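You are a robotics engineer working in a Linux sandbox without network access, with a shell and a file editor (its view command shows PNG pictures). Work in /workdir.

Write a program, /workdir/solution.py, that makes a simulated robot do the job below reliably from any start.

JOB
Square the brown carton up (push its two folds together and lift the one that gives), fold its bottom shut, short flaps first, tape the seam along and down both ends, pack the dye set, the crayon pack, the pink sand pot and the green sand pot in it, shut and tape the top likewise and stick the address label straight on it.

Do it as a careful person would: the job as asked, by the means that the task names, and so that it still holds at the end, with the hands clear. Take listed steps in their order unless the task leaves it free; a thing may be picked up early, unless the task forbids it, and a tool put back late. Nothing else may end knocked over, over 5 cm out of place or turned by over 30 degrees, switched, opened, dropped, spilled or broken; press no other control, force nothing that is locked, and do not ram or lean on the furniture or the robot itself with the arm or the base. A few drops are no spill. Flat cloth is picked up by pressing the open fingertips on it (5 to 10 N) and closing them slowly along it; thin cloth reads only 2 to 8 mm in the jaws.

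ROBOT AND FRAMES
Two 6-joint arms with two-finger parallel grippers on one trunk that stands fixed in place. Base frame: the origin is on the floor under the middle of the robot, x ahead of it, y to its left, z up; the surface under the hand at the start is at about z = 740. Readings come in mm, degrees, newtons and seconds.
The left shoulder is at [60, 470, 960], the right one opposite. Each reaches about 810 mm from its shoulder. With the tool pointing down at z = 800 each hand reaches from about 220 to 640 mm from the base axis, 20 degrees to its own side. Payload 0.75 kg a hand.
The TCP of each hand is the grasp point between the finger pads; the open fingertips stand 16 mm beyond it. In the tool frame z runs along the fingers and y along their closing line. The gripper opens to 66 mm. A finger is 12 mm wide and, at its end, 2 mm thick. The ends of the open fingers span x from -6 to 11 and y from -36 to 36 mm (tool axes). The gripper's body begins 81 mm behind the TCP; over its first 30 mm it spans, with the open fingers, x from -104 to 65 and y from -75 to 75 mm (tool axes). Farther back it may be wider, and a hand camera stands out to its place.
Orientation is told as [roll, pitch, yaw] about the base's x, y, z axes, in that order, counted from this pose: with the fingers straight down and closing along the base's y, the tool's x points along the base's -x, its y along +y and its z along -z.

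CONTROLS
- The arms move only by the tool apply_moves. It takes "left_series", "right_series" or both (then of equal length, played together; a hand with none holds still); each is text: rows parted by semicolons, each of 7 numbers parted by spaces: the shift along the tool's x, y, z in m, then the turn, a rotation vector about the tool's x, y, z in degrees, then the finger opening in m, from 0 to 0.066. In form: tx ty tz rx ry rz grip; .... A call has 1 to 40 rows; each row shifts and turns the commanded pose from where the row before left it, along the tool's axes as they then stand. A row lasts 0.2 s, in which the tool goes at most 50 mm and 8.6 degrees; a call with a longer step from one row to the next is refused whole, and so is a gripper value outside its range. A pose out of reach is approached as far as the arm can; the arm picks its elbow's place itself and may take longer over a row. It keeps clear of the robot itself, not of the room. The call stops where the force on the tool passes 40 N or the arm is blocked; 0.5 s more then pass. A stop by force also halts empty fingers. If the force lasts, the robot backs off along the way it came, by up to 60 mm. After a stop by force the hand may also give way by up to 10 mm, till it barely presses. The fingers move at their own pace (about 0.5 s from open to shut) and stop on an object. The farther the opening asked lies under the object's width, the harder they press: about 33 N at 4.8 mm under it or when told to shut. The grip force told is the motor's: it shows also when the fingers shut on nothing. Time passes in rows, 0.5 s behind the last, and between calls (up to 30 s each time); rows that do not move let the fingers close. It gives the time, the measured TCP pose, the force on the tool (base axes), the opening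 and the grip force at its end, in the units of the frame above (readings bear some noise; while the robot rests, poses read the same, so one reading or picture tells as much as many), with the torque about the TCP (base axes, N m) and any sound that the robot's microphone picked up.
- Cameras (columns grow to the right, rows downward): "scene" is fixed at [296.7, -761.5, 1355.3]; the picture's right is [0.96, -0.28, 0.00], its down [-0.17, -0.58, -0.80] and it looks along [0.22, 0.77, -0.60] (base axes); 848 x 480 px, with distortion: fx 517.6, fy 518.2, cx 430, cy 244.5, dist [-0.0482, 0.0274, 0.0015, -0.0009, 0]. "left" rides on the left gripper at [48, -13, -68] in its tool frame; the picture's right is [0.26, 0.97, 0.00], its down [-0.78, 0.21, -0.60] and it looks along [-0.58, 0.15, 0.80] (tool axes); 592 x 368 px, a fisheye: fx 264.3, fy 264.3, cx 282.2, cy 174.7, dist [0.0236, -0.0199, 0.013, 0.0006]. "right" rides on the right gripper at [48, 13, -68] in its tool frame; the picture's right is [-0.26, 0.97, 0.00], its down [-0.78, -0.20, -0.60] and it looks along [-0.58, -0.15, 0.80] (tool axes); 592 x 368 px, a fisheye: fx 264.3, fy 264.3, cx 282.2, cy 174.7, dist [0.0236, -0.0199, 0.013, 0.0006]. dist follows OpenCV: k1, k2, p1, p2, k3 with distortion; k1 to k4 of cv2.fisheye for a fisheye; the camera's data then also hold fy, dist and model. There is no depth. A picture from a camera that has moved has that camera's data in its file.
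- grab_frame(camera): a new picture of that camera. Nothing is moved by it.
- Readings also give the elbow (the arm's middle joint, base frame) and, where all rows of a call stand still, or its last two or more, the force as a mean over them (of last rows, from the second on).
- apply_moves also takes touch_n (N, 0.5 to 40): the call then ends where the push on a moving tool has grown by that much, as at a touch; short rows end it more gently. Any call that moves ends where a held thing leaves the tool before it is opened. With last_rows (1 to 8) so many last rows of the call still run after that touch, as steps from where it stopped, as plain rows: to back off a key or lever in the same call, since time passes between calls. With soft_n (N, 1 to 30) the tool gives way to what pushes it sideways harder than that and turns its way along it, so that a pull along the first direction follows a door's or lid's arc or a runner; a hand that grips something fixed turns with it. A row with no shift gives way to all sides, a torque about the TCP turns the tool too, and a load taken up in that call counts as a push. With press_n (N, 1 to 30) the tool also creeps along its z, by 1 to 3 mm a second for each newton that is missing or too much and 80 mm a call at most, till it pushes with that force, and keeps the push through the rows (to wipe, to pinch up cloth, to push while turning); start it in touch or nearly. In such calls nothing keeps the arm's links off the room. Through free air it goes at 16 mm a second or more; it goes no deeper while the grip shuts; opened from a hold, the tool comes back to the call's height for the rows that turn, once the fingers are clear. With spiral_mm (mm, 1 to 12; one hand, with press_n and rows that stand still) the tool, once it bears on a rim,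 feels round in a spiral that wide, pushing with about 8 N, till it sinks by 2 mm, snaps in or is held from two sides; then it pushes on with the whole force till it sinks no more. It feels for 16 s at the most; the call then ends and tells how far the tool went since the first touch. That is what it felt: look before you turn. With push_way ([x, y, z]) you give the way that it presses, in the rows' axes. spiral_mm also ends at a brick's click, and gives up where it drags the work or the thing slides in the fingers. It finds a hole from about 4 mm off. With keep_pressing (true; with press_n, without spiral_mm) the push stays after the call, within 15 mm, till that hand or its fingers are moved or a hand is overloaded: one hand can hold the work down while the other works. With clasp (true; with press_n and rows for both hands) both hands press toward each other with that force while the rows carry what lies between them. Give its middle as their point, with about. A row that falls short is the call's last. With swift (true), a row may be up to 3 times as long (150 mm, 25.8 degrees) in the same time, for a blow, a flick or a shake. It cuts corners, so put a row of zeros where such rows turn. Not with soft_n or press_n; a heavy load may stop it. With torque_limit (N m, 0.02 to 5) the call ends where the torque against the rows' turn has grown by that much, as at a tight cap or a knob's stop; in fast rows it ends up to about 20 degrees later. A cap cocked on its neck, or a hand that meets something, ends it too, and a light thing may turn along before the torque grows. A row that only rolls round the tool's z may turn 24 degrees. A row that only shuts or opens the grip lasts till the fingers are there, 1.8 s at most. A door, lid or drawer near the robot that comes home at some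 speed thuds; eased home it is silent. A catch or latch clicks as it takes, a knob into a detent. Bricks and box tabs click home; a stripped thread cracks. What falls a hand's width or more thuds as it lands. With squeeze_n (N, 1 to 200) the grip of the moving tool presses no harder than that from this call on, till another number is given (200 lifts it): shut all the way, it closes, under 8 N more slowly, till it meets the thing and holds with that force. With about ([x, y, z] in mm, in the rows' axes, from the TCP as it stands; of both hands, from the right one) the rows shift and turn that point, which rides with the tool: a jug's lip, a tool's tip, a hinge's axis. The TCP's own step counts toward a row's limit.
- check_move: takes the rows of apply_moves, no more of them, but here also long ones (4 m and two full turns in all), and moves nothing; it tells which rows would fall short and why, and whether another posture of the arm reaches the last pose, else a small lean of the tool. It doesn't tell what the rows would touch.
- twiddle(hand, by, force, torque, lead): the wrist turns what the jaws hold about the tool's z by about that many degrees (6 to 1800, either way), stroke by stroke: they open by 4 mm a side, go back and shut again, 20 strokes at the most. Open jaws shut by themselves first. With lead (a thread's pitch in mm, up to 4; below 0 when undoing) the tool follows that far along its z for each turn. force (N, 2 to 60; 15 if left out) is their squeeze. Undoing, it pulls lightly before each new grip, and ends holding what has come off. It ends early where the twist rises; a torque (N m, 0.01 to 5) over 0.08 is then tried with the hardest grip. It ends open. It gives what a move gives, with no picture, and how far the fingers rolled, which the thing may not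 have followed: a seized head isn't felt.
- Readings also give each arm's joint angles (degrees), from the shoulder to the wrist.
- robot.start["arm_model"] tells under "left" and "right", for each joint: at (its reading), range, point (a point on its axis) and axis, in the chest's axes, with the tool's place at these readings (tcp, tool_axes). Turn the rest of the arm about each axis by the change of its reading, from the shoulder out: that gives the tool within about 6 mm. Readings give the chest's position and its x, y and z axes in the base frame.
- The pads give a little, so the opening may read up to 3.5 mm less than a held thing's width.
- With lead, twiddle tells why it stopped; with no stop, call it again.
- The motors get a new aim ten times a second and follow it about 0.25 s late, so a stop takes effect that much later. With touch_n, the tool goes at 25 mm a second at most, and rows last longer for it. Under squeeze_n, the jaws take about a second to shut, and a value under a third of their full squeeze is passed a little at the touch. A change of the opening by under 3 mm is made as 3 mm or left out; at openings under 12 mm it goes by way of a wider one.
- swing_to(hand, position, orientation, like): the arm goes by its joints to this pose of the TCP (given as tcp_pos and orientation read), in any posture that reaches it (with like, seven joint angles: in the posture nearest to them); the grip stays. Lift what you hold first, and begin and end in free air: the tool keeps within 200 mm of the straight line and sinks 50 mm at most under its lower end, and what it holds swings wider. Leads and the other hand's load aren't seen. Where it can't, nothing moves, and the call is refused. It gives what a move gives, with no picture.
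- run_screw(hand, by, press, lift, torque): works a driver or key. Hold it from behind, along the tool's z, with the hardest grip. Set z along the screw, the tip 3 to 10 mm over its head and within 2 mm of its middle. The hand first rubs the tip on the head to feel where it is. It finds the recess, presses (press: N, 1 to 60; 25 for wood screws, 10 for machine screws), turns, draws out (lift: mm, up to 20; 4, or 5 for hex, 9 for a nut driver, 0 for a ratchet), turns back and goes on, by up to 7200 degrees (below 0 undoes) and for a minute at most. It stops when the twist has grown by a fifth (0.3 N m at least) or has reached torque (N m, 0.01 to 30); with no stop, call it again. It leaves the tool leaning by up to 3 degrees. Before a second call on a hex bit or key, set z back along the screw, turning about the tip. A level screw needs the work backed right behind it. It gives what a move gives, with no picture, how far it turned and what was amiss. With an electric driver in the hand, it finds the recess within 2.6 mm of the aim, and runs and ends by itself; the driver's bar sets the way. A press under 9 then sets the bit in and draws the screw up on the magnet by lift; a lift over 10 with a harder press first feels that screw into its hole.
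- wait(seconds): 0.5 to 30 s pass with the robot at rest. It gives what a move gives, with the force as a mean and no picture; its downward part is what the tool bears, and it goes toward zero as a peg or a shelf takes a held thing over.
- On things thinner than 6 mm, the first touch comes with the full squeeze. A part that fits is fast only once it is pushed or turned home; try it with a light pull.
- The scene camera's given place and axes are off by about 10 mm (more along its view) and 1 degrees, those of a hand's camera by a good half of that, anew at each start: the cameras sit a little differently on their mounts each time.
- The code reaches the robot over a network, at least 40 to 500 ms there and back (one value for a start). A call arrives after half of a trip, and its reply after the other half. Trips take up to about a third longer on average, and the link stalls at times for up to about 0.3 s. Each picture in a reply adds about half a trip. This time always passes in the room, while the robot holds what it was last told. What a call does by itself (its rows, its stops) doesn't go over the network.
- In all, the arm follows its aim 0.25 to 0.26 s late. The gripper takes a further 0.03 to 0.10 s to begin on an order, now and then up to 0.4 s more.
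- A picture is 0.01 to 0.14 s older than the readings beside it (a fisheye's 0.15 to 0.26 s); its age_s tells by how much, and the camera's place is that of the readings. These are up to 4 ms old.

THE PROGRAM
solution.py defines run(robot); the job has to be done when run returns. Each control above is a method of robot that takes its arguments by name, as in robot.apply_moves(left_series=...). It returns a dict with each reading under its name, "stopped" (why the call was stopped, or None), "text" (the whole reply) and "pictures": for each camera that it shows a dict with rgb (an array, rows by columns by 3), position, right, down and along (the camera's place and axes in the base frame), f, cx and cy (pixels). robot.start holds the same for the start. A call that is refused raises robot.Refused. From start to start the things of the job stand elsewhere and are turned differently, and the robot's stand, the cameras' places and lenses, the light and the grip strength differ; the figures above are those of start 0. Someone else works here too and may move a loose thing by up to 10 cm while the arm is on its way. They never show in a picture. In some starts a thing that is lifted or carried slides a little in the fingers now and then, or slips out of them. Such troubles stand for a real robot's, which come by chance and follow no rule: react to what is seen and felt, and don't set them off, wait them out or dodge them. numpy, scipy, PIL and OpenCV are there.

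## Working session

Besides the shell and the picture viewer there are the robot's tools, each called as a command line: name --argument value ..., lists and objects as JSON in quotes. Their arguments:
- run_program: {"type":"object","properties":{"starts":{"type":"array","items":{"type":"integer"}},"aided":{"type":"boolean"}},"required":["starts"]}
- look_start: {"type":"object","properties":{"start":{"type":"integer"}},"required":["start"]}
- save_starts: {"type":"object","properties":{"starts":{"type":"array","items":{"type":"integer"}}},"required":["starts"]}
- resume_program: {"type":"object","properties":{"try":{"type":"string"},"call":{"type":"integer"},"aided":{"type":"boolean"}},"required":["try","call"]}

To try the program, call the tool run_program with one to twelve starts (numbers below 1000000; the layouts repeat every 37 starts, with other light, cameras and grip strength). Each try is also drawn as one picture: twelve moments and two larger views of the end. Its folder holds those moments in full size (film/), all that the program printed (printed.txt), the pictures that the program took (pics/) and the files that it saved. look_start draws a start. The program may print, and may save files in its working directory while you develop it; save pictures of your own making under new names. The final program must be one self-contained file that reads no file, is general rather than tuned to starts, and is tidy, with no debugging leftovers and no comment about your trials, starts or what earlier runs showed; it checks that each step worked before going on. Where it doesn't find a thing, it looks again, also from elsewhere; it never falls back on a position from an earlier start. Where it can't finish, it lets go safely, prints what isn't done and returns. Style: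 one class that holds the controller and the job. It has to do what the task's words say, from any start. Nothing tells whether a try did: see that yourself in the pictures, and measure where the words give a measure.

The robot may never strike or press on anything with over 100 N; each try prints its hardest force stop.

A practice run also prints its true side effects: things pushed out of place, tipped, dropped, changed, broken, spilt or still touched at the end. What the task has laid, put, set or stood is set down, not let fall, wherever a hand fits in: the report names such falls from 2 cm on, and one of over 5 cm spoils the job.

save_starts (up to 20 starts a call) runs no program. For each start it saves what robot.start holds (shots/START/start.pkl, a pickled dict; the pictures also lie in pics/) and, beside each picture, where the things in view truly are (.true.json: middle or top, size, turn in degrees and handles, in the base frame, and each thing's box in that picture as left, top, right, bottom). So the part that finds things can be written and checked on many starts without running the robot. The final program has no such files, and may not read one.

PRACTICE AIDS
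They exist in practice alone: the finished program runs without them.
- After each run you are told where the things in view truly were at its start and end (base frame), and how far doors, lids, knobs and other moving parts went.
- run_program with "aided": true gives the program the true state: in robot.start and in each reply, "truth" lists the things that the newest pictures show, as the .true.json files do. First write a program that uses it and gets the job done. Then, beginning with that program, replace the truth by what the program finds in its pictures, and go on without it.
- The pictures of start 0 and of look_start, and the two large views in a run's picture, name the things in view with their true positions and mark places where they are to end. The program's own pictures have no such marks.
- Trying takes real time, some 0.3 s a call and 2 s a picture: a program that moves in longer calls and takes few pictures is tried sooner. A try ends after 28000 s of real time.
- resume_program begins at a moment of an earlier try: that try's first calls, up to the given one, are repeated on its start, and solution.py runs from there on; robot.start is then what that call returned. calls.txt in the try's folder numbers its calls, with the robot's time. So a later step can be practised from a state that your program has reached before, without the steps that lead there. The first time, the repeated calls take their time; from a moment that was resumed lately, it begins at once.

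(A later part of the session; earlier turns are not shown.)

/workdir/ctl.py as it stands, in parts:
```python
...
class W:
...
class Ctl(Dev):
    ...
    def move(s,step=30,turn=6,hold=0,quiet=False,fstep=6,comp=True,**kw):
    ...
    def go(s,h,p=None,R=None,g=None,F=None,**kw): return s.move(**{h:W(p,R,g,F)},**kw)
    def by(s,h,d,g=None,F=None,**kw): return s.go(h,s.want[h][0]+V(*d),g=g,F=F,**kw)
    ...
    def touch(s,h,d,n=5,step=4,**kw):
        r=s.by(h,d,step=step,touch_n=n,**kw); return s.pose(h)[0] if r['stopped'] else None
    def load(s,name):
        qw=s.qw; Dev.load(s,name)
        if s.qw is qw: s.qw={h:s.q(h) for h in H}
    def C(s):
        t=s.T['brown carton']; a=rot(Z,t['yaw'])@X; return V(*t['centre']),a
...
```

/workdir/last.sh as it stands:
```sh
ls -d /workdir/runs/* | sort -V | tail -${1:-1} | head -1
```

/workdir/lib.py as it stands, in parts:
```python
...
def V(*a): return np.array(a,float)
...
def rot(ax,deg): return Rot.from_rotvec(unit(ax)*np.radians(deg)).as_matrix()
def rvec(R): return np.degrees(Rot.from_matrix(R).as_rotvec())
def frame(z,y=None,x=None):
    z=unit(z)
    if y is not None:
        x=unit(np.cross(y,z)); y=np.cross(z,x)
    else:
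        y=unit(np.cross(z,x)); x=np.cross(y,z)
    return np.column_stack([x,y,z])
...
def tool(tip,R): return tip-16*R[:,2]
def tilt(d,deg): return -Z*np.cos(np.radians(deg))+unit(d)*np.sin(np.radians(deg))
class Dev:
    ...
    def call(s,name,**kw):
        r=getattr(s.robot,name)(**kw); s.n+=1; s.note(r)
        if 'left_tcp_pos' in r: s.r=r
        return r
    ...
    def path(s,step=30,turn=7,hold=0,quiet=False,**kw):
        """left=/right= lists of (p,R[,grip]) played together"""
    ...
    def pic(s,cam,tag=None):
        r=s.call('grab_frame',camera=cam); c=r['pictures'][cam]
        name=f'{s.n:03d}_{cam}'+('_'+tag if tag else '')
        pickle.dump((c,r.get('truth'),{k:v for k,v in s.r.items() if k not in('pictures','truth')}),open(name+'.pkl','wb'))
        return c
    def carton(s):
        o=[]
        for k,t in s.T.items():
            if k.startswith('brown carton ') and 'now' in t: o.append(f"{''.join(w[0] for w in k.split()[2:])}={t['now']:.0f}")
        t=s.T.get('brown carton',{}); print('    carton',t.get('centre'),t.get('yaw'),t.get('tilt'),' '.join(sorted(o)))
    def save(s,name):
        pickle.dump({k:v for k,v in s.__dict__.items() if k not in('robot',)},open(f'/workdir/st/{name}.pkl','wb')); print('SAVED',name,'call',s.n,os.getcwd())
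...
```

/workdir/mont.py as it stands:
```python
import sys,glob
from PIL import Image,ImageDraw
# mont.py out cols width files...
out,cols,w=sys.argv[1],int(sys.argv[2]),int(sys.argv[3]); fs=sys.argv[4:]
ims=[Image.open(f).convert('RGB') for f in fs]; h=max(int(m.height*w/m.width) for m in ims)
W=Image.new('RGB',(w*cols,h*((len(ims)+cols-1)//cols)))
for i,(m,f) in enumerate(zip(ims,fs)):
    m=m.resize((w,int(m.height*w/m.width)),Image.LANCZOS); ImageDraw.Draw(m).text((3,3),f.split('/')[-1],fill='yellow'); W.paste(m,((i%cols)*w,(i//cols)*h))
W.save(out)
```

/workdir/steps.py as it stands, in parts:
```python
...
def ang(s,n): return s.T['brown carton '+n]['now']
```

```bash
cd /workdir; bash lg | cut -c1-250 | tail -n +3; d=$(bash last.sh); python3 mont.py v/a.png 2 700 $(ls $d/pics/*png | tail -n 4)
```

```text
    carton [439.0, -58.0, 742.0] -92.0 0 bbf=0 bw=168 fbf=0 ftf=0 lbf=0 ltf=0 lw=12 rbf=-0 rtf=-0 rw=12
    carton [443.0, -62.0, 742.0] -91.0 1 bbf=0 bw=103 fbf=0 ftf=0 lbf=0 ltf=0 lw=77 rbf=-0 rtf=-0 rw=77
    carton [442.0, -61.0, 742.0] -92.0 0 bbf=0 bw=156 fbf=0 ftf=1 lbf=0 ltf=0 lw=24 rbf=-0 rtf=-0 rw=24
SAVED open call 12 /workdir/runs/022_start9
     {'right hand out of reach, approached as far as the arm can': "row 18 (row 18: the arm would meet the robot's body; short by 17.0 mm and 3.0 degrees)"}
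[15|34]  r p=[ 282.3 -139.2  867.1] e=[-41.   -2.4  39.1] eo=[ 0.1 -0.3  0. ] F=[-1.5 -5.1  6.1] g=65.9/0.0  
     {'right hand out of reach, approached as far as the arm can': "row 1 (row 1: the arm would meet the robot's body; short by 12.0 mm and 0.0 degrees)"}
[16|36]  r p=[ 283.2 -139.2  866.8] e=[-40.1  -2.4  24.8] eo=[ 0.2 -0.3 -0.2] F=[ 0.1 -3.4  6.6] g=0.0/17.8  
     {'right hand out of reach, approached as far as the arm can': "row 1 (row 1: the arm would meet the robot's body; short by 26.0 mm and 0.0 degrees)"}
    carton [442.0, -61.0, 742.0] -92.0 0 bbf=0 btf=0 bw=156 fbf=0 ftf=1 lbf=0 ltf=0 lw=24 rbf=-0 rtf=-0 rw=24
[17|39]  r p=[ 362.1 -132.   951.3] e=[ 0.9 -0.9 -4.5] eo=[ 0.   0.4 -0.3] F=[-0.3  0.2 -2.9] g=0.0/17.7  
    carton [442.0, -61.0, 742.0] -92.0 0 bbf=0 btf=0 bw=156 fbf=0 ftf=1 lbf=0 ltf=0 lw=24 rbf=-0 rtf=-0 rw=24
[18|41]  r p=[ 409.2 -125.   990.1] e=[ 1.1 -1.1 -5.7] eo=[ 0.2  0.4 -0.3] F=[-3.  -5.4 -1.8] g=0.0/18.3  
    carton [442.0, -61.0, 742.0] -92.0 0 bbf=0 btf=0 bw=156 fbf=0 ftf=1 lbf=0 ltf=0 lw=24 rbf=-0 rtf=-0 rw=24
[19|44]  r p=[ 456.3 -117.8  979.3] e=[ 1.3 -1.  -5.7] eo=[ 0.2  0.6 -0.3] F=[-7.1 -6.9 -3.1] g=0.0/18.4  
    carton [442.0, -61.0, 742.0] -92.0 0 bbf=0 btf=0 bw=156 fbf=0 ftf=1 lbf=0 ltf=0 lw=24 rbf=-0 rtf=-0 rw=24
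[21|45]  r p=[ 455.8 -117.4  973. ] e=[ 0.8 -0.6 -6. ] eo=[ 0.2  0.9 -0.3] F=[4.7 3.9 3. ] g=0.0/17.8  
    carton [442.0, -61.0, 742.0] -92.0 0 bbf=0 btf=0 bw=156 fbf=0 ftf=1 lbf=0 ltf=0 lw=24 rbf=-0 rtf=-0 rw=24
SAVED held call 21 /workdir/runs/022_start9
[22|46]  r p=[ 455.8 -117.4  969.8] e=[ 0.8 -0.6 -9.2] eo=[ 0.2  0.9 -0.3] F=[2.6 1.8 0.3] g=50.2/0.2  
[23|48]  r p=[ 456.7 -117.6 1030.9] e=[ 1.7 -0.8 -8.1] eo=[ 0.6  0.8 -0.2] F=[-8.1 -7.2 -3.1] g=50.2/0.0  
    carton [442.0, -61.0, 742.0] -92.0 0 bbf=0 btf=0 bw=156 fbf=0 ftf=1 lbf=0 ltf=0 lw=24 rbf=-0 rtf=-0 rw=24
SAVED standing call 24 /workdir/runs/022_start9
[{'name': 'brown carton', 'centre': [442.0, -61.0, 742.0], 'size': [220.0, 96.0, 4.0], 'yaw': -92.0, 'tilt': 0, 'foot_top_z': [740.0, 743.0]}, {'name': 'brown carton inside', 'top': [400.0, -59.0, 818.0], 'size': [208.0, 138.0], 'yaw': -92.0}, {'name
```

View /workdir/v/a.png

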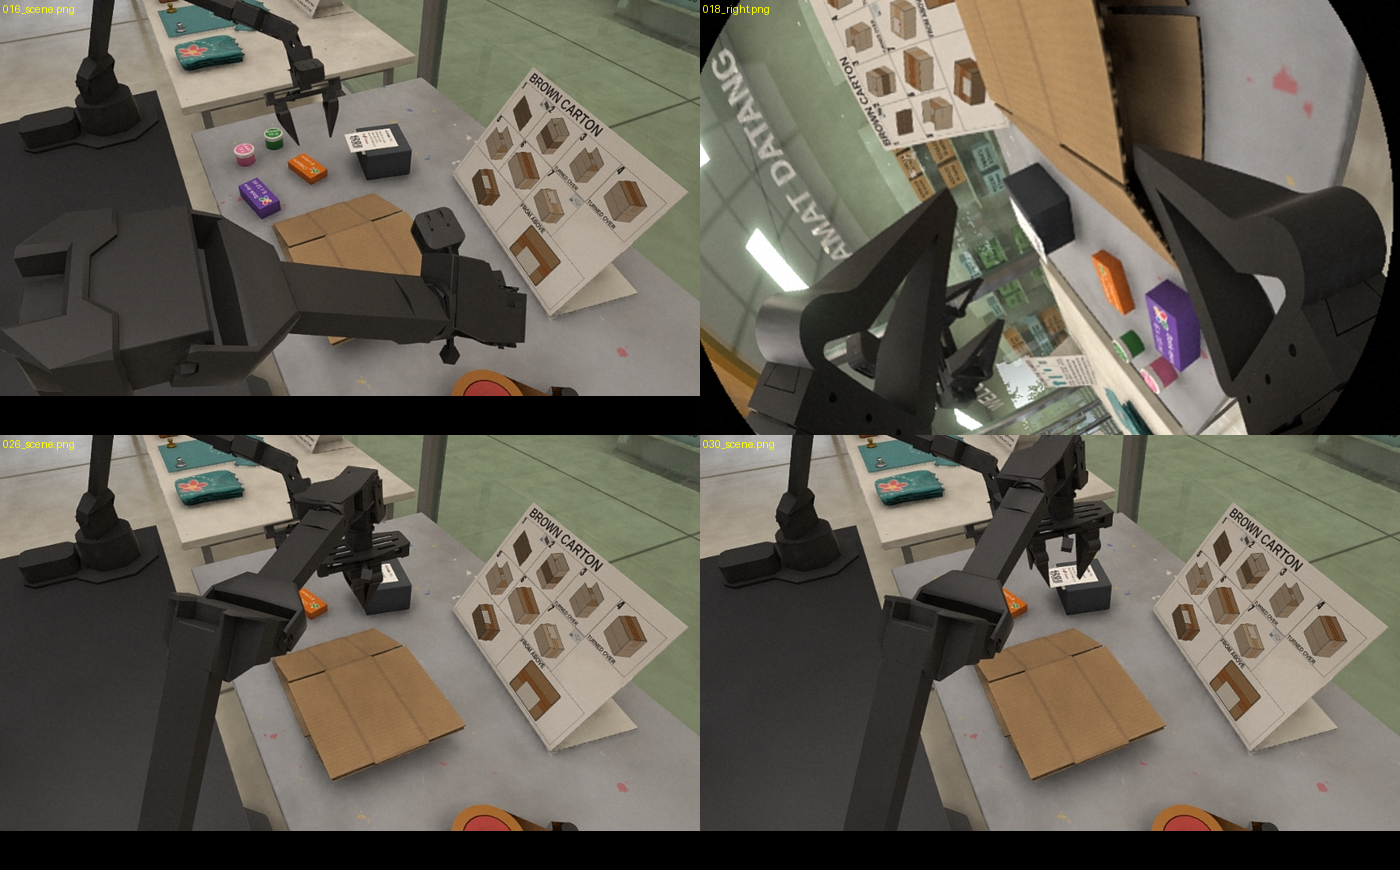

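```bash
cd /workdir
cat > solution.py <<'EOF'
import sys; sys.path.insert(0,'/workdir')
from steps import *
def run(robot):
    s=Ctl(robot); s.load('sq45'); C,a=s.C()
    t=np.radians(45); p0=s.want['right'][0]-150*((np.cos(t)-1)*a+(np.sin(t)-.035)*Z)
    def arc(t): t=np.radians(t); return p0+150*((np.cos(t)-1)*a+(np.sin(t)-.035)*Z)
    now=45
    for T in (1,10,30,60):
        s.move(right=[W(arc(t)) for t in np.linspace(now+8,96,6)],step=12,quiet=True);s.carton()
        for k in range(int(np.ceil(T/30))): s.call('wait',seconds=min(T,30))
        for t in (85,75,65,55,45,38):
            s.move(right=[W(arc(t+4)),W(arc(t))],step=12,quiet=True); now=t
            print('held',T,'arc',t,'wall',ang(s,'left wall'),s.T['brown carton']['centre'])
            if ang(s,'left wall')>t+3: break
    for k in range(2): s.call('wait',seconds=15); s.carton()
EOF
python3 dry.py sq45 2>&1 | tail -1
```

```text
dry ok, time 202.50000000000006
```

resume_program --try "014_start9" --call 10 --aided true

```text
start 9: the program ran to its end; ended at 206 s after 34 calls; force stops 0; side effects: none; picture: runs/023_start9/film.png
truly, at the start (base frame, mm): brown carton middle [437.0, -64.0, 742.0], turned -93.0 degrees; dye set middle [321.0, 134.0, 756.0], turned 102.0 degrees; brown carton inside top [395.0, -62.0, 818.0], turned -93.0 degrees; crayon pack middle [460.0, 193.0, 751.0], turned 107.0 degrees; sand pot middle [335.0, 304.0, 759.0], turned -78.0 degrees; sand pot middle [422.0, 339.0, 759.0], turned -13.0 degrees; address label middle [611.0, 151.0, 815.0], turned -103.0 degrees; brown carton left bottom flap middle [356.0, -25.0, 748.0], turned to 0.0 degrees (shut 90.0, open 0.0); brown carton front bottom flap middle [351.0, -60.0, 742.0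], turned to 0.0 degrees (shut 90.0, open 0.0); brown carton left wall middle [439.0, -29.0, 748.0], turned to 2.0 degrees (shut 90.0, open 0.0); brown carton back bottom flap middle [343.0, -209.0, 751.0], turned to 0.0 degrees (shut 90.0, open 0.0); brown carton left top flap middle [521.0, -33.0, 748.0], turned to 0.0 degrees (shut 90.0, open 0.0); brown carton back wall middle [429.0, -214.0, 751.0], turned to 178.0 degrees (shut 90.0, open 0.0); brown carton front top flap middle [523.0, -69.0, 742.0], turned to 0.0 degrees (shut 90.0, open 0.0); brown carton right bottom flap middle [345.0, -245.0, 744.0], turned to -0.0 degrees (shut 90.0, open 0.0); brown carton right wall middle [427.0, -249.0, 744.0], turned to 2.0 degrees (shut 90.0, open 0.0)
truly, at the end (base frame, mm): brown carton middle [444.0, -60.0, 742.0], turned -93.0 degrees; dye set middle [321.0, 134.0, 756.0], turned 102.0 degrees; brown carton inside top [402.0, -58.0, 818.0], turned -93.0 degrees; crayon pack middle [461.0, 194.0, 751.0], turned 107.0 degrees; sand pot middle [335.0, 304.0, 759.0], turned -78.0 degrees; sand pot middle [422.0, 339.0, 759.0], turned -13.0 degrees; address label middle [611.0, 151.0, 815.0], turned -103.0 degrees; brown carton left wall middle [447.0, 2.0, 801.0], turned to 48.4 degrees (shut 90.0, open 0.0); brown carton right wall middle [437.0, -221.0, 799.0], turned to 48.4 degrees (shut 90.0, open 0.0); brown carton left bottom flap middle [364.0, 5.0, 801.0], turned to 0.0 degrees (shut 90.0, open 0.0); brown carton right bottom flap middle [354.0, -217.0, 798.0], turned to 0.0 degrees (shut 90.0, open 0.0); brown carton left top flap middle [529.0, -2.0, 801.0], turned to 0.0 degrees (shut 90.0, open 0.0); brown carton back wall middle [439.0, -159.0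, 858.0], turned to 131.6 degrees (shut 90.0, open 0.0); brown carton right top flap middle [519.0, -225.0, 798.0], turned to -0.0 degrees (shut 90.0, open 0.0); brown carton back bottom flap middle [353.0, -155.0, 858.0], turned to 0.0 degrees (shut 90.0, open 0.0); brown carton front bottom flap middle [357.0, -56.0, 742.0], turned to 0.1 degrees (shut 90.0, open 0.0)
truly, parts that move: brown carton left bottom flap turns from 90 (shut) to 0 (open) degrees: 0 at the start, 0 to 0 on the way, 0 at the end; brown carton front bottom flap turns from 90 (shut) to 0 (open) degrees: 0 at the start, 0 to 0.1 on the way, 0.1 at the end; brown carton left wall turns from 90 (shut) to 0 (open) degrees: 2 at the start, 2 to 98.7 on the way, 48.4 at the end; brown carton back bottom flap turns from 90 (shut) to 0 (open) degrees: 0 at the start, 0 to 0 on the way, 0 at the end; brown carton left top flap turns from 90 (shut) to 0 (open) degrees: 0 at the start, 0 to 0 on the way, 0 at the end; brown carton back wall turns from 90 (shut) to 0 (open) degrees: 178 at the start, 81.3 to 178 on the way, 131.6 at the end; brown carton front top flap turns from 90 (shut) to 0 (open) degrees: 0 at the start, 0 to 1.4 on the way, 1.3 at the end; brown carton right bottom flap turns from 90 (shut) to 0 (open) degrees: -0 at the start, -0 to -0 on the way, 0 at the end
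```

```bash
cd /workdir; bash lg | cut -c1-250
```

```text
    carton [439.0, -57.0, 742.0] -92.0 0 bbf=0 bw=83 fbf=0 ftf=1 lbf=0 ltf=0 lw=97 rbf=-0 rtf=-0 rw=97
held 1 arc 85 wall 86.6 [439.0, -58.0, 742.0]
held 1 arc 75 wall 76.5 [439.0, -58.0, 743.0]
held 1 arc 65 wall 65.9 [440.0, -59.0, 742.0]
held 1 arc 55 wall 54.1 [440.0, -58.0, 742.0]
held 1 arc 45 wall 44.8 [439.0, -57.0, 742.0]
held 1 arc 38 wall 37.5 [439.0, -57.0, 742.0]
    carton [441.0, -59.0, 742.0] -91.0 0 bbf=0 bw=82 fbf=0 ftf=1 lbf=0 ltf=0 lw=98 rbf=-0 rtf=-0 rw=98
held 10 arc 85 wall 87.0 [441.0, -59.0, 742.0]
held 10 arc 75 wall 76.6 [441.0, -59.0, 742.0]
held 10 arc 65 wall 66.0 [441.0, -56.0, 742.0]
held 10 arc 55 wall 55.7 [441.0, -56.0, 742.0]
held 10 arc 45 wall 47.8 [441.0, -56.0, 742.0]
held 10 arc 38 wall 47.8 [441.0, -56.0, 742.0]
    carton [442.0, -59.0, 742.0] -93.0 0 bbf=0 bw=82 fbf=0 ftf=1 lbf=0 ltf=0 lw=98 rbf=-0 rtf=-0 rw=98
held 30 arc 85 wall 86.5 [442.0, -59.0, 742.0]
held 30 arc 75 wall 76.4 [443.0, -59.0, 742.0]
held 30 arc 65 wall 66.4 [443.0, -58.0, 742.0]
held 30 arc 55 wall 56.2 [443.0, -58.0, 742.0]
held 30 arc 45 wall 47.7 [443.0, -58.0, 742.0]
held 30 arc 38 wall 47.7 [443.0, -58.0, 742.0]
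    carton [442.0, -61.0, 751.0] -93.0 5 bbf=0 bw=86 fbf=0 ftf=1 lbf=0 ltf=0 lw=94 rbf=0 rtf=-0 rw=94
held 60 arc 85 wall 87.4 [444.0, -62.0, 742.0]
held 60 arc 75 wall 77.1 [444.0, -61.0, 742.0]
held 60 arc 65 wall 67.1 [444.0, -61.0, 742.0]
held 60 arc 55 wall 56.6 [444.0, -60.0, 742.0]
held 60 arc 45 wall 48.4 [444.0, -60.0, 742.0]
    carton [444.0, -60.0, 742.0] -93.0 0 bbf=0 bw=132 fbf=0 ftf=1 lbf=0 ltf=0 lw=48 rbf=0 rtf=-0 rw=48
    carton [444.0, -60.0, 742.0] -93.0 0 bbf=0 bw=132 fbf=0 ftf=1 lbf=0 ltf=0 lw=48 rbf=0 rtf=-0 rw=48
```

```bash
cd /workdir
cat > solution.py <<'EOF'
import sys,re; sys.path.insert(0,'/workdir')
from steps import *
def run(robot):
    s=Ctl(robot)
    def chk(poses):
        p,R=s.cmd['right']; rows=[]
        for p1,R1 in poses:
            rows.append(' '.join('%.6f'%v for v in [*(R.T@(p1-p)/1000),*rvec(R.T@R1),.06])); p,R=p1,R1
        return robot.check_move(right_series=';'.join(rows))
    first=True
    for name,dr,xa in (('+x closing vertical',X,-Y),('+x closing horiz',X,None),('+y',Y,X)):
      for pit in (10,30):
        z=tilt(dr,90-pit); R=frame(z,x=xa) if xa is not None else frame(z,y=Y)
        out=[]
        for wx in (20,100,150,180,210,240,270):
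            zs=np.arange(1000,790,-8.)
            r=chk([(V(wx+100,-200,1000),ori([0,-20,0]))]+[(V(wx,-200,zz)+200*z,R) for zz in zs])
            if first: print(r['text'][:600]); first=False
            m=re.search(r'row (\d+)',r['text'])
            out.append((wx,zs[int(m.group(1))-2] if m else None, 'body' in r['text']))
        print(name,pit,out)
EOF
```

```text
(no output)
```

run_program --starts '[9]' --aided true

```text
start 9: the program ran to its end; ended at 11 s after 42 calls; force stops 0; side effects: none; picture: runs/024_start9/film.png
truly, at the start (base frame, mm): brown carton middle [437.0, -64.0, 742.0], turned -93.0 degrees; dye set middle [321.0, 134.0, 756.0], turned 102.0 degrees; brown carton inside top [395.0, -62.0, 818.0], turned -93.0 degrees; crayon pack middle [460.0, 193.0, 751.0], turned 107.0 degrees; sand pot middle [335.0, 304.0, 759.0], turned -78.0 degrees; sand pot middle [422.0, 339.0, 759.0], turned -13.0 degrees; address label middle [611.0, 151.0, 815.0], turned -103.0 degrees; brown carton left bottom flap middle [356.0, -25.0, 748.0], turned to 0.0 degrees (shut 90.0, open 0.0); brown carton front bottom flap middle [351.0, -60.0, 742.0], turned to 0.0 degrees (shut 90.0, open 0.0); brown carton left wall middle [439.0, -29.0, 748.0], turned to 2.0 degrees (shut 90.0, open 0.0); brown carton back bottom flap middle [343.0, -209.0, 751.0], turned to 0.0 degrees (shut 90.0, open 0.0); brown carton left top flap middle [521.0, -33.0, 748.0], turned to 0.0 degrees (shut 90.0, open 0.0); brown carton back wall middle [429.0, -214.0, 751.0], turned to 178.0 degrees (shut 90.0, open 0.0); brown carton front top flap middle [523.0, -69.0, 742.0], turned to 0.0 degrees (shut 90.0, open 0.0); brown carton right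 bottom flap middle [345.0, -245.0, 744.0], turned to -0.0 degrees (shut 90.0, open 0.0); brown carton right wall middle [427.0, -249.0, 744.0], turned to 2.0 degrees (shut 90.0, open 0.0)
truly, at the end (base frame, mm): brown carton middle [437.0, -64.0, 742.0], turned -93.0 degrees; dye set middle [321.0, 134.0, 756.0], turned 102.0 degrees; brown carton inside top [395.0, -62.0, 818.0], turned -93.0 degrees; crayon pack middle [460.0, 193.0, 751.0], turned 107.0 degrees; sand pot middle [335.0, 304.0, 759.0], turned -78.0 degrees; sand pot middle [422.0, 339.0, 759.0], turned -13.0 degrees; address label middle [611.0, 151.0, 815.0], turned -103.0 degrees; brown carton left bottom flap middle [356.0, -25.0, 748.0], turned to 0.0 degrees (shut 90.0, open 0.0); brown carton front bottom flap middle [351.0, -60.0, 742.0], turned to 0.0 degrees (shut 90.0, open 0.0); brown carton left wall middle [439.0, -29.0, 748.0], turned to 2.0 degrees (shut 90.0, open 0.0); brown carton back bottom flap middle [343.0, -209.0, 751.0], turned to 0.0 degrees (shut 90.0, open 0.0); brown carton left top flap middle [521.0, -33.0, 748.0], turned to 0.0 degrees (shut 90.0, open 0.0); brown carton back wall middle [429.0, -214.0, 751.0], turned to 178.0 degrees (shut 90.0, open 0.0); brown carton front top flap middle [523.0, -69.0, 742.0], turned to 0.0 degrees (shut 90.0, open 0.0); brown carton right bottom flap middle [345.0, -245.0, 744.0], turned to -0.0 degrees (shut 90.0, open 0.0); brown carton right wall middle [427.0, -249.0, 744.0], turned to 2.0 degrees (shut 90.0, open 0.0)
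truly, parts that move: brown carton left bottom flap turns from 90 (shut) to 0 (open) degrees: 0 at the start, 0 to 0 on the way, 0 at the end; brown carton front bottom flap turns from 90 (shut) to 0 (open) degrees: 0 at the start, 0 to 0 on the way, 0 at the end; brown carton left wall turns from 90 (shut) to 0 (open) degrees: 2 at the start, 2 to 2 on the way, 2 at the end; brown carton back bottom flap turns from 90 (shut) to 0 (open) degrees: 0 at the start, 0 to 0 on the way, 0 at the end; brown carton left top flap turns from 90 (shut) to 0 (open) degrees: 0 at the start, 0 to 0 on the way, 0 at the end; brown carton back wall turns from 90 (shut) to 0 (open) degrees: 178 at the start, 178 to 178 on the way, 178 at the end; brown carton front top flap turns from 90 (shut) to 0 (open) degrees: 0 at the start, 0 to 0 on the way, 0 at the end; brown carton right bottom flap turns from 90 (shut) to 0 (open) degrees: -0 at the start, -0 to -0 on the way, -0 at the end
```

```bash
cd /workdir; bash lg | sed 's/np.float64//g' | cut -c1-650
```

```text
right hand would fall short: row 12, 13, 14, 15, 16, 17, 18, 19, 20, 21, 22, 23, 24, 25, 26, 27, 28 (row 12: the arm would meet the robot's body; short by 9.0 mm and 0.0 degrees; no clear posture reaches the last pose from here)
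+x closing vertical 10 [(20, (920.0), True), (100, (872.0), True), (150, (856.0), True), (180, (840.0), True), (210, None, False), (240, None, False), (270, None, False)]
+x closing vertical 30 [(20, (960.0), True), (100, (952.0), True), (150, (880.0), True), (180, (848.0), True), (210, None, False), (240, None, False), (270, None, False)]
+x closing horiz 10 [(20, (912.0), True), (100, (872.0), True), (150, (864.0), True), (180, (840.0), True), (210, None, False), (240, None, False), (270, None, False)]
+x closing horiz 30 [(20, (936.0), True), (100, (936.0), True), (150, (880.0), True), (180, (848.0), True), (210, None, False), (240, None, False), (270, None, False)]
+y 10 [(20, (920.0), True), (100, (1000.0), False), (150, (1000.0), False), (180, (1000.0), False), (210, (1000.0), False), (240, (1000.0), False), (270, (1000.0), False)]
+y 30 [(20, (960.0), True), (100, (1000.0), False), (150, (1000.0), False), (180, (1000.0), False), (210, (1000.0), False), (240, (1000.0), False), (270, (1000.0), False)]
```

```bash
cd /workdir
cat > steps.py <<'EOF'
from ctl import *
def square(s,bl=30,br=42,Fc=22,Fd=15,top=95):
    C,a=s.C(); C[2]=740
    L=C-110*a; Rr=C+260*a
    RL=frame(tilt(a,bl),x=-a); RR=frame(tilt(-a,br),x=a)
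    s.move(left=W(tool(L-22*a+50*Z,RL),RL,66),right=W(tool(Rr+22*a+50*Z,RR),RR,66),quiet=True)
    s.move(left=W(tool(L-22*a+25*Z,RL)),right=W(tool(Rr+22*a+25*Z,RR)),step=10,quiet=True)
    for h in H: s.touch(h,-35*Z)
    s.move(left=W(s.want['left'][0]+15*a,F=-2*Z),right=W(s.want['right'][0]-20*a,F=-2*Z),step=4,quiet=True)
    s.move(left=[W(F=-Fd*Z),W(F=-Fd*Z+(Fc-8)*a)],right=[W(),W(F=-Fc*a)],fstep=4,quiet=True)
    p0=s.want['right'][0]
    def arc(t): t=np.radians(t); return p0+150*((np.cos(t)-1)*a+(np.sin(t)-.035)*Z)
    s.move(right=W(arc(12)),step=4,quiet=True);s.carton()
    s.move(right=[W(arc(20),F=-12*a),W(arc(30),F=-6*a)],left=W(F=-10*Z+4*a),step=8,quiet=True)
    s.move(right=[W(arc(38),F=-3*a-Z),W(arc(45))],left=W(F=-2*Z),step=10,quiet=True)
    tip=s.want['left'][0]+16*RL[:,2]; RL2=frame(tilt(a,55),x=-a)
    s.move(left=W(tool(tip+8*Z,RL2),RL2,F=0*Z),turn=4,quiet=True)
    s.move(right=[W(arc(t)) for t in np.linspace(53,top,6)],step=12,quiet=True);s.carton()
    s.call('wait',seconds=10)
    s.move(right=[W(arc(t),F=0*Z) for t in np.linspace(top-8,45,6)]+[W(arc(45)+30*a)],step=15,quiet=True)
    s.move(left=[W(s.want['left'][0]+20*Z-10*a),W(s.want['left'][0]+200*Z-40*a,RL)],right=W(s.want['right'][0]+100*Z+20*a),quiet=True);s.carton()
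def ang(s,n): return s.T['brown carton '+n]['now']
def standup(s,End=V(455,-100,0)):
    C,a=s.C(); C[2]=740; b=rot(Z,-90)@a; th=np.radians(ang(s,'left wall')); zb=5+150*np.sin(th)
    E=C+(150*np.cos(th)-50)*a+124*b+zb*Z
    Rf=frame(-b,x=a); Rp=lambda g: rot(-a,g)@Rf; R=Rp(35)
    s.move(right=[W(E+130*Z+60*a,Rp(80)),W(tool(E-7*b+80*Z,R),R),W(tool(E-7*b+14*Z,R))],quiet=True)
    s.go('right',tool(E-28*b,R),step=12); P=tool(E-34*b+26*Z,R); s.go('right',P,g=0,step=8); s.carton()
    pts=[]
    for g in np.linspace(42,90,6):
        t=(g-35)/55; p=P+(End-P)*t; gg=np.radians(90*t**.7); p[2]=740+233*np.sin(gg)+(P[2]-740)*np.cos(gg)+8; pts.append(W(p,Rp(g)))
    for k in (0,2,4): s.move(right=pts[k:k+2],step=15,turn=4); s.carton()
EOF
cat > solution.py <<'EOF'
import sys; sys.path.insert(0,'/workdir')
from steps import *
def run(robot):
    s=Ctl(robot); square(s); s.pic('scene'); s.save('open')
    standup(s)
    s.pic('scene')
    s.by('right',-6*Z,step=4); s.carton(); s.save('held')
    s.go('right',g=50); s.by('right',60*Z); s.carton(); s.pic('scene'); s.save('standing')
    for t in s.T.values():
        if 'carton' in t['name']: print({k:v for k,v in t.items() if k not in('box','moves','shut_open','handles')})
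EOF
python3 dry.py 9 2>&1 | tail -1
```

```text
RuntimeError: unreachable right [ 455. -100. 1035.] [-0.  0. 87.] None
```

run_program --starts '[9]' --aided true

```text
start 9: the program crashed; ended at 60 s after 24 calls; force stops 0; side effects: none; picture: runs/025_start9/film.png
truly, at the start (base frame, mm): brown carton middle [437.0, -64.0, 742.0], turned -93.0 degrees; dye set middle [321.0, 134.0, 756.0], turned 102.0 degrees; brown carton inside top [395.0, -62.0, 818.0], turned -93.0 degrees; crayon pack middle [460.0, 193.0, 751.0], turned 107.0 degrees; sand pot middle [335.0, 304.0, 759.0], turned -78.0 degrees; sand pot middle [422.0, 339.0, 759.0], turned -13.0 degrees; address label middle [611.0, 151.0, 815.0], turned -103.0 degrees; brown carton left bottom flap middle [356.0, -25.0, 748.0], turned to 0.0 degrees (shut 90.0, open 0.0); brown carton front bottom flap middle [351.0, -60.0, 742.0], turned to 0.0 degrees (shut 90.0, open 0.0); brown carton left wall middle [439.0, -29.0, 748.0], turned to 2.0 degrees (shut 90.0, open 0.0); brown carton back bottom flap middle [343.0, -209.0, 751.0], turned to 0.0 degrees (shut 90.0, open 0.0); brown carton left top flap middle [521.0, -33.0, 748.0], turned to 0.0 degrees (shut 90.0, open 0.0); brown carton back wall middle [429.0, -214.0, 751.0], turned to 178.0 degrees (shut 90.0, open 0.0); brown carton front top flap middle [523.0, -69.0, 742.0], turned to 0.0 degrees (shut 90.0, open 0.0); brown carton right bottom flap middle [345.0, -245.0, 744.0], turned to -0.0 degrees (shut 90.0, open 0.0); brown carton right wall middle [427.0, -249.0, 744.0], turned to 2.0 degrees (shut 90.0, open 0.0)
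truly, at the end (base frame, mm): brown carton middle [360.0, -41.0, 864.0], turned -96.0 degrees; dye set middle [321.0, 134.0, 756.0], turned 102.0 degrees; brown carton inside top [437.0, -49.0, 906.0], turned -96.0 degrees; crayon pack middle [461.0, 194.0, 751.0], turned 107.0 degrees; sand pot middle [335.0, 304.0, 759.0], turned -78.0 degrees; sand pot middle [422.0, 339.0, 759.0], turned -13.0 degrees; address label middle [611.0, 151.0, 815.0], turned -103.0 degrees; brown carton back bottom flap middle [458.0, -157.0, 950.0], turned to 1.5 degrees (shut 90.0, open 0.0); brown carton left bottom flap middle [423.0, 11.0, 946.0], turned to 0.0 degrees (shut 90.0, open 0.0); brown carton front bottom flap middle [360.0, -41.0, 950.0], turned to 0.2 degrees (shut 90.0, open 0.0); brown carton back wall middle [459.0, -157.0, 864.0], turned to 134.8 degrees (shut 90.0, open 0.0); brown carton right bottom flap middle [396.0, -210.0, 946.0], turned to -0.0 degrees (shut 90.0, open 0.0); brown carton left wall middle [423.0, 11.0, 864.0], turned to 45.2 degrees (shut 90.0, open 0.0); brown carton right wall middle [396.0, -210.0, 864.0], turned to 45.2 degrees (shut 90.0, open 0.0); brown carton back top flap middle [459.0, -157.0, 778.0], turned to 0.0 degrees (shut 90.0, open 0.0); brown carton left top flap middle [424.0, 12.0, 782.0], turned to -1.3 degrees (shut 90.0, open 0.0)
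truly, parts that move: brown carton left bottom flap turns from 90 (shut) to 0 (open) degrees: 0 at the start, 0 to 0 on the way, 0 at the end; brown carton front bottom flap turns from 90 (shut) to 0 (open) degrees: 0 at the start, 0 to 0.2 on the way, 0.2 at the end; brown carton left wall turns from 90 (shut) to 0 (open) degrees: 2 at the start, 2 to 95.6 on the way, 45.2 at the end; brown carton back bottom flap turns from 90 (shut) to 0 (open) degrees: 0 at the start, -8.1 to 1.6 on the way, 1.5 at the end; brown carton left top flap turns from 90 (shut) to 0 (open) degrees: 0 at the start, -1.3 to 0 on the way, -1.3 at the end; brown carton back wall turns from 90 (shut) to 0 (open) degrees: 178 at the start, 84.4 to 178 on the way, 134.8 at the end; brown carton front top flap turns from 90 (shut) to 0 (open) degrees: 0 at the start, 0 to 2.6 on the way, 1.1 at the end; brown carton right bottom flap turns from 90 (shut) to 0 (open) degrees: -0 at the start, -0 to -0 on the way, -0 at the end
Traceback (most recent call last):
  File "solution.py", line 8, in run
    s.go('right',g=50); s.by('right',60*Z); s.carton(); s.pic('scene'); s.save('standing')
                        ~~~~^^^^^^^^^^^^^^
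  File "/workdir/ctl.py", line 72, in by
    def by(s,h,d,g=None,F=None,**kw): return s.go(h,s.want[h][0]+V(*d),g=g,F=F,**kw)
                                             ~~~~^^^^^^^^^^^^^^^^^^^^^^^^^^^^^^^^^^^
  File "/workdir/ctl.py", line 71, in go
    def go(s,h,p=None,R=None,g=None,F=None,**kw): return s.move(**{h:W(p,R,g,F)},**kw)
                                                         ~~~~~~^^^^^^^^^^^^^^^^^^^^^^^
  File "/workdir/ctl.py", line 43, in move
    q=s.joints(h,p,R,q0); way=np.clip(way+(q-q0)/.12,-1,1) if comp else way; q0=q
  File "/workdir/ctl.py", line 21, in joints
    if q is None or (q<LIM[:,0]).any() or (q>LIM[:,1]).any(): raise RuntimeError(f'unreachable {h} {p} {rpy(R)} {q}')
                                                              ^^^^^^^^^^^^^^^^^^^^^^^^^^^^^^^^^^^^^^^^^^^^^^^^^^^^^^^
RuntimeError: unreachable right [ 455. -100. 1035.] [-0.  0. 87.] None
```

```bash
cd /workdir; bash lg | cut -c1-250 | tail -n +3; d=$(bash last.sh); python3 mont.py v/a.png 3 640 $(ls $d/pics/*png | tail -n 3)
```

```text
    carton [437.0, -59.0, 742.0] -93.0 0 bbf=0 bw=168 fbf=0 ftf=0 lbf=0 ltf=0 lw=12 rbf=-0 rtf=-0 rw=12
    carton [440.0, -54.0, 742.0] -93.0 0 bbf=0 btf=0 bw=85 fbf=0 ftf=0 lbf=0 ltf=0 lw=95 rbf=-0 rtf=-0 rw=95
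    carton [440.0, -56.0, 742.0] -93.0 0 bbf=0 btf=0 bw=135 fbf=0 ftf=0 lbf=0 ltf=0 lw=45 rbf=-0 rtf=-0 rw=45
SAVED open call 15 /workdir/runs/025_start9
[17|49]  r p=[ 333.2 -108.9  857.4] e=[ 5.1 -2.3 -2.5] eo=[-1.1  0.1 -0.6] F=[-0.8 -4.2  2.6] g=65.9/0.1  
[18|51]  r p=[ 339.8 -109.5  880.8] e=[ 5.7 -2.5 -5.1] eo=[-1.2  0.1 -0.5] F=[-0.2 -1.1 -3.6] g=3.0/22.6  
    carton [425.0, -21.0, 784.0] -94.0 21 bbf=-8 btf=0 bw=161 fbf=0 ftf=3 lbf=0 ltf=-1 lw=19 rbf=-0 rtf=-0 rw=45
[19|53]  r p=[ 375.5 -105.2 1000.4] e=[ 4.9 -0.3 -7.5] eo=[-1.4  0.4 -0.4] F=[-1.7 -2.1 -3. ] g=2.4/22.9  
    carton [365.0, -61.0, 838.0] -95.0 48 bbf=-2 btf=0 bw=131 fbf=0 ftf=1 lbf=0 ltf=-1 lw=49 rbf=-0 rtf=-0 rw=45
[20|55]  r p=[ 417.4 -103.1 1013.3] e=[ 4.6 -0.7 -6.4] eo=[-1.3  0.6 -0.3] F=[-5.1 -5.7 -3.3] g=2.4/22.8  
    carton [355.0, -60.0, 862.0] -95.0 68 bbf=-2 btf=0 bw=131 fbf=0 ftf=1 lbf=0 ltf=-1 lw=49 rbf=-0 rtf=-0 rw=45
[21|57]  r p=[ 463.2 -101.3  979.9] e=[ 8.2 -1.3 -1.1] eo=[-0.7  0.1 -1. ] F=[-7.8 -7.4  0.6] g=2.7/23.1  
    carton [360.0, -41.0, 864.0] -96.0 90 bbf=2 btf=0 bw=135 fbf=0 ftf=1 lbf=0 ltf=-1 lw=45 rbf=-0 rtf=-0 rw=45
[23|59]  r p=[ 463.1 -101.5  979.8] e=[ 8.1 -1.5  4.8] eo=[-0.2 -0.2 -0.9] F=[ 6.1  5.4 10.9] g=2.7/22.9  
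    carton [360.0, -41.0, 864.0] -96.0 90 bbf=2 btf=0 bw=135 fbf=0 ftf=1 lbf=0 ltf=-1 lw=45 rbf=-0 rtf=-0 rw=45
SAVED held call 23 /workdir/runs/025_start9
[24|60]  r p=[ 461.7 -101.1  973.9] e=[ 6.7 -1.1 -1.1] eo=[-0.4  0.3 -0.6] F=[4.3 3.8 2.7] g=50.0/0.0  
```

View /workdir/v/a.png

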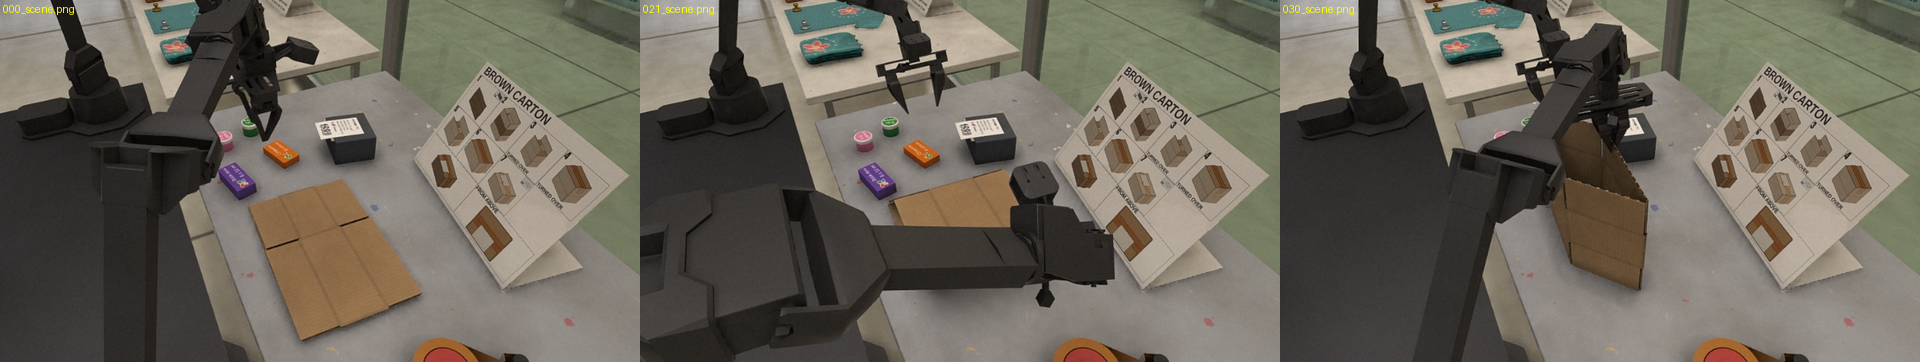

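```bash
cd /workdir
cat >> steps.py <<'EOF'
def geo(s):
    """standing carton: corner B (back-left), a along back wall to the right, f outward of back wall"""
    t=s.T['brown carton back wall']; a=rot(Z,s.T['brown carton']['yaw'])@X; f=rot(Z,90)@a
    c=V(*t['centre']); c[2]=0; return c-110*a-1.75*f,a,f
EOF
cat > solution.py <<'EOF'
import sys; sys.path.insert(0,'/workdir')
from steps import *
def run(robot):
    s=Ctl(robot); s.load('held'); B,a,f=geo(s); print(B,a,f)
    def pt(th,r,out,z):
        th=np.radians(th); d=-np.cos(th)*a-np.sin(th)*f; n=-np.sin(th)*a+np.cos(th)*f
        return B+r*d+out*n+z*Z
    R=frame(tilt(a,50),x=Z)
    s.move(left=[W(tool(pt(45,110,60,1010),R),R,0),W(tool(pt(45,110,30,945),R))]); s.pic('left')
    for th in (45,55,65,75,85,92):
        s.go('left',tool(pt(th,105,8,945),R),step=8); s.carton()
    s.pic('left')
    for ph in (20,40,60,80,100,120):
        p=np.radians(ph); r=45
        s.go('left',tool(pt(90,95,-r*np.sin(p)+8*np.cos(p),908+r*np.cos(p)+8*np.sin(p)),R),step=8); s.carton()
    s.pic('left'); s.pic('scene')
    s.call('wait',seconds=10); s.save('lfold')
    s.by('left',30*Z-10*a,step=8);s.carton()
    s.by('left',50*Z-40*a,step=8);s.carton()
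    s.pic('left'); s.call('wait',seconds=5); s.carton()
EOF
python3 dry.py held 2>&1 | tail -1
```

```text
dry ok, time 101.10000000000004
```

resume_program --try "025_start9" --call 23 --aided true

```text
start 9: the program ran to its end; ended at 105 s after 22 calls; force stops 0; side effects: party carton back bottom is still touched; picture: runs/026_start9/film.png
truly, at the start (base frame, mm): brown carton middle [437.0, -64.0, 742.0], turned -93.0 degrees; dye set middle [321.0, 134.0, 756.0], turned 102.0 degrees; brown carton inside top [395.0, -62.0, 818.0], turned -93.0 degrees; crayon pack middle [460.0, 193.0, 751.0], turned 107.0 degrees; sand pot middle [335.0, 304.0, 759.0], turned -78.0 degrees; sand pot middle [422.0, 339.0, 759.0], turned -13.0 degrees; address label middle [611.0, 151.0, 815.0], turned -103.0 degrees; brown carton left bottom flap middle [356.0, -25.0, 748.0], turned to 0.0 degrees (shut 90.0, open 0.0); brown carton front bottom flap middle [351.0, -60.0, 742.0], turned to 0.0 degrees (shut 90.0, open 0.0); brown carton left wall middle [439.0, -29.0, 748.0], turned to 2.0 degrees (shut 90.0, open 0.0); brown carton back bottom flap middle [343.0, -209.0, 751.0], turned to 0.0 degrees (shut 90.0, open 0.0); brown carton left top flap middle [521.0, -33.0, 748.0], turned to 0.0 degrees (shut 90.0, open 0.0); brown carton back wall middle [429.0, -214.0, 751.0], turned to 178.0 degrees (shut 90.0, open 0.0); brown carton front top flap middle [523.0, -69.0, 742.0], turned to 0.0 degrees (shut 90.0, open 0.0); brown carton right bottom flap middle [345.0, -245.0, 744.0], turned to -0.0 degrees (shut 90.0, open 0.0); brown carton right wall middle [427.0, -249.0, 744.0], turned to 2.0 degrees (shut 90.0, open 0.0)
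truly, at the end (base frame, mm): brown carton middle [308.0, -145.0, 864.0], turned -95.0 degrees; dye set middle [321.0, 134.0, 756.0], turned 102.0 degrees; brown carton inside top [384.0, -152.0, 906.0], turned -95.0 degrees; sand pot middle [335.0, 304.0, 759.0], turned -78.0 degrees; sand pot middle [422.0, 339.0, 759.0], turned -13.0 degrees; address label middle [611.0, 151.0, 815.0], turned -103.0 degrees; brown carton left bottom flap middle [395.0, -41.0, 946.0], turned to 1.1 degrees (shut 90.0, open 0.0); brown carton back bottom flap middle [460.0, -159.0, 950.0], turned to 2.0 degrees (shut 90.0, open 0.0); brown carton left wall middle [395.0, -41.0, 864.0], turned to 90.3 degrees (shut 90.0, open 0.0); brown carton back wall middle [461.0, -159.0, 864.0], turned to 89.7 degrees (shut 90.0, open 0.0); brown carton front bottom flap middle [308.0, -145.0, 950.0], turned to 0.1 degrees (shut 90.0, open 0.0); brown carton right bottom flap middle [374.0, -263.0, 946.0], turned to -0.0 degrees (shut 90.0, open 0.0); brown carton left top flap middle [395.0, -40.0, 782.0], turned to -1.2 degrees (shut 90.0, open 0.0); brown carton back top flap middle [460.0, -159.0, 778.0], turned to 1.8 degrees (shut 90.0, open 0.0); brown carton right wall middle [374.0, -263.0, 864.0], turned to 90.3 degrees (shut 90.0, open 0.0); brown carton front top flap middle [308.0, -145.0, 778.0], turned to -0.4 degrees (shut 90.0, open 0.0)
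truly, parts that move: brown carton left bottom flap turns from 90 (shut) to 0 (open) degrees: 0 at the start, 0 to 5.5 on the way, 1.1 at the end; brown carton front bottom flap turns from 90 (shut) to 0 (open) degrees: 0 at the start, 0 to 0.2 on the way, 0.1 at the end; brown carton left wall turns from 90 (shut) to 0 (open) degrees: 2 at the start, 2 to 119.4 on the way, 90.3 at the end; brown carton back bottom flap turns from 90 (shut) to 0 (open) degrees: 0 at the start, -8.1 to 2 on the way, 2 at the end; brown carton left top flap turns from 90 (shut) to 0 (open) degrees: 0 at the start, -1.3 to 0 on the way, -1.2 at the end; brown carton back wall turns from 90 (shut) to 0 (open) degrees: 178 at the start, 60.6 to 178 on the way, 89.7 at the end; brown carton front top flap turns from 90 (shut) to 0 (open) degrees: 0 at the start, -0.4 to 1.1 on the way, -0.4 at the end; brown carton right bottom flap turns from 90 (shut) to 0 (open) degrees: -0 at the start, -0 to -0 on the way, -0 at the end
```

```bash
cd /workdir; bash lg | cut -c1-150 | sed 's/eo=[^F]*//'; d=$(bash last.sh); python3 mont.py v/a.png 3 640 $(ls $d/pics/*png | tail -n 5)
```

```text
[468.8 -47.4   0. ] [-0.1 -1.   0. ] [ 1.  -0.1  0. ]
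[24|66]  l p=[421.4  70.  956.7] e=[-2.7  0.9  1.4] F=[ 0.6 -0.1  2. ] g=0.0/16.8  
[26|68]  l p=[412.9  56.5 954.9] e=[ 2.7  5.1 -0.4] F=[ 5.9 -2.9 -0.6] g=0.0/16.2  
    carton [359.0, -42.0, 864.0] -96.0 90 bbf=2 btf=0 bw=134 fbf=0 ftf=1 lbf=1 ltf=-1 lw=46 rbf=-0 rtf=-0 rw=46
[27|70]  l p=[400.4  44.7 953.3] e=[ 4.4  5.  -2. ] F=[ 7.1 -4.1 -0.7] g=0.0/16.3  
    carton [342.0, -58.0, 864.0] -96.0 90 bbf=2 btf=0 bw=125 fbf=0 ftf=1 lbf=3 ltf=-1 lw=55 rbf=-0 rtf=-0 rw=55
[28|71]  l p=[387.6  31.  953. ] e=[ 3.4  5.3 -2.3] F=[ 6.1 -3.  -2.1] g=0.0/16.2  
    carton [326.0, -80.0, 864.0] -96.0 90 bbf=2 btf=0 bw=115 fbf=0 ftf=1 lbf=3 ltf=-1 lw=65 rbf=-0 rtf=-0 rw=65
[29|72]  l p=[378.5  14.6 955.8] e=[3.6 4.7 0.5] F=[-3.4  6.   1. ] g=0.0/16.7  
    carton [315.0, -103.0, 864.0] -96.0 90 bbf=2 btf=0 bw=105 fbf=0 ftf=1 lbf=3 ltf=-1 lw=75 rbf=-0 rtf=-0 rw=75
[30|74]  l p=[372.3  -2.1 956.3] e=[3.8 5.2 1. ] F=[-3.8  6.7  0.9] g=0.0/16.4  
    carton [308.0, -126.0, 864.0] -96.0 90 bbf=2 btf=0 bw=96 fbf=0 ftf=1 lbf=4 ltf=-1 lw=84 rbf=-0 rtf=-0 rw=84
[31|75]  l p=[368.5 -13.9 956.3] e=[2.6 6.  1. ] F=[-3.7  6.6  0.6] g=0.0/16.1  
    carton [306.0, -143.0, 864.0] -96.0 90 bbf=2 btf=0 bw=89 fbf=0 ftf=1 lbf=4 ltf=-1 lw=91 rbf=-0 rtf=-0 rw=84
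[33|77]  l p=[377.9 -27.3 962.9] e=[ 3.2  5.8 -0.4] F=[-5.1  7.4 -0.4] g=0.0/16.9  
    carton [305.0, -160.0, 864.0] -96.0 90 bbf=2 btf=0 bw=83 fbf=0 ftf=1 lbf=6 ltf=-1 lw=97 rbf=-0 rtf=-0 rw=97
[34|78]  l p=[374.9 -43.  956.6] e=[ 1.7  5.  -1.3] F=[-4.4  8.3  1. ] g=0.0/16.5  
    carton [307.0, -184.0, 864.0] -96.0 90 bbf=1 btf=0 bw=74 fbf=0 ftf=1 lbf=5 ltf=-1 lw=106 rbf=-0 rtf=-0 rw=97
[35|79]  l p=[373.  -56.5 946.8] e=[ 1.1  3.6 -0.9] F=[-5.2  8.8  0.3] g=0.0/16.7  
    carton [312.0, -203.0, 864.0] -96.0 90 bbf=0 btf=0 bw=67 fbf=0 ftf=1 lbf=5 ltf=-1 lw=113 rbf=-0 rtf=-0 rw=97
[36|80]  l p=[370.5 -66.2 933.6] e=[-0.6  1.8 -0.4] F=[-5.7  7.5  1.1] g=0.0/16.3  
    carton [317.0, -216.0, 864.0] -96.0 90 bbf=1 btf=1 bw=62 fbf=0 ftf=0 lbf=3 ltf=-1 lw=118 rbf=-0 rtf=-0 rw=97
[37|81]  l p=[369.5 -69.  918.2] e=[-1.3  1.8 -0.1] F=[0.7 1.2 2.2] g=0.0/16.7  
    carton [319.0, -219.0, 864.0] -96.0 90 bbf=1 btf=1 bw=61 fbf=0 ftf=0 lbf=2 ltf=-1 lw=119 rbf=-0 rtf=-0 rw=97
[38|83]  l p=[370.6 -70.1 916.8] e=[-0.5 -2.1 14.1] F=[-0.7  1.9 10.3] g=0.0/17.2  
    carton [320.0, -219.0, 864.0] -95.0 90 bbf=2 btf=2 bw=61 fbf=0 ftf=0 lbf=1 ltf=-1 lw=119 rbf=-0 rtf=-0 rw=97
SAVED lfold call 41 /workdir/runs/026_start9
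[42|96]  l p=[372.7 -54.9 925. ] e=[ 0.6  3.2 -7.7] F=[ 4.2 -6.  -3.7] g=0.0/16.8  
    carton [314.0, -203.0, 864.0] -95.0 90 bbf=2 btf=2 bw=67 fbf=0 ftf=-0 lbf=1 ltf=-1 lw=113 rbf=-0 rtf=-0 rw=97
[43|98]  l p=[377.  -14.4 977.1] e=[ 0.7  3.9 -5.6] F=[ 5.6 -6.2 -2. ] g=0.0/17.0  
    carton [308.0, -145.0, 864.0] -95.0 90 bbf=2 btf=2 bw=90 fbf=0 ftf=-0 lbf=1 ltf=-1 lw=90 rbf=-0 rtf=-0 rw=90
    carton [308.0, -145.0, 864.0] -95.0 90 bbf=2 btf=2 bw=90 fbf=0 ftf=-0 lbf=1 ltf=-1 lw=90 rbf=-0 rtf=-0 rw=90
```

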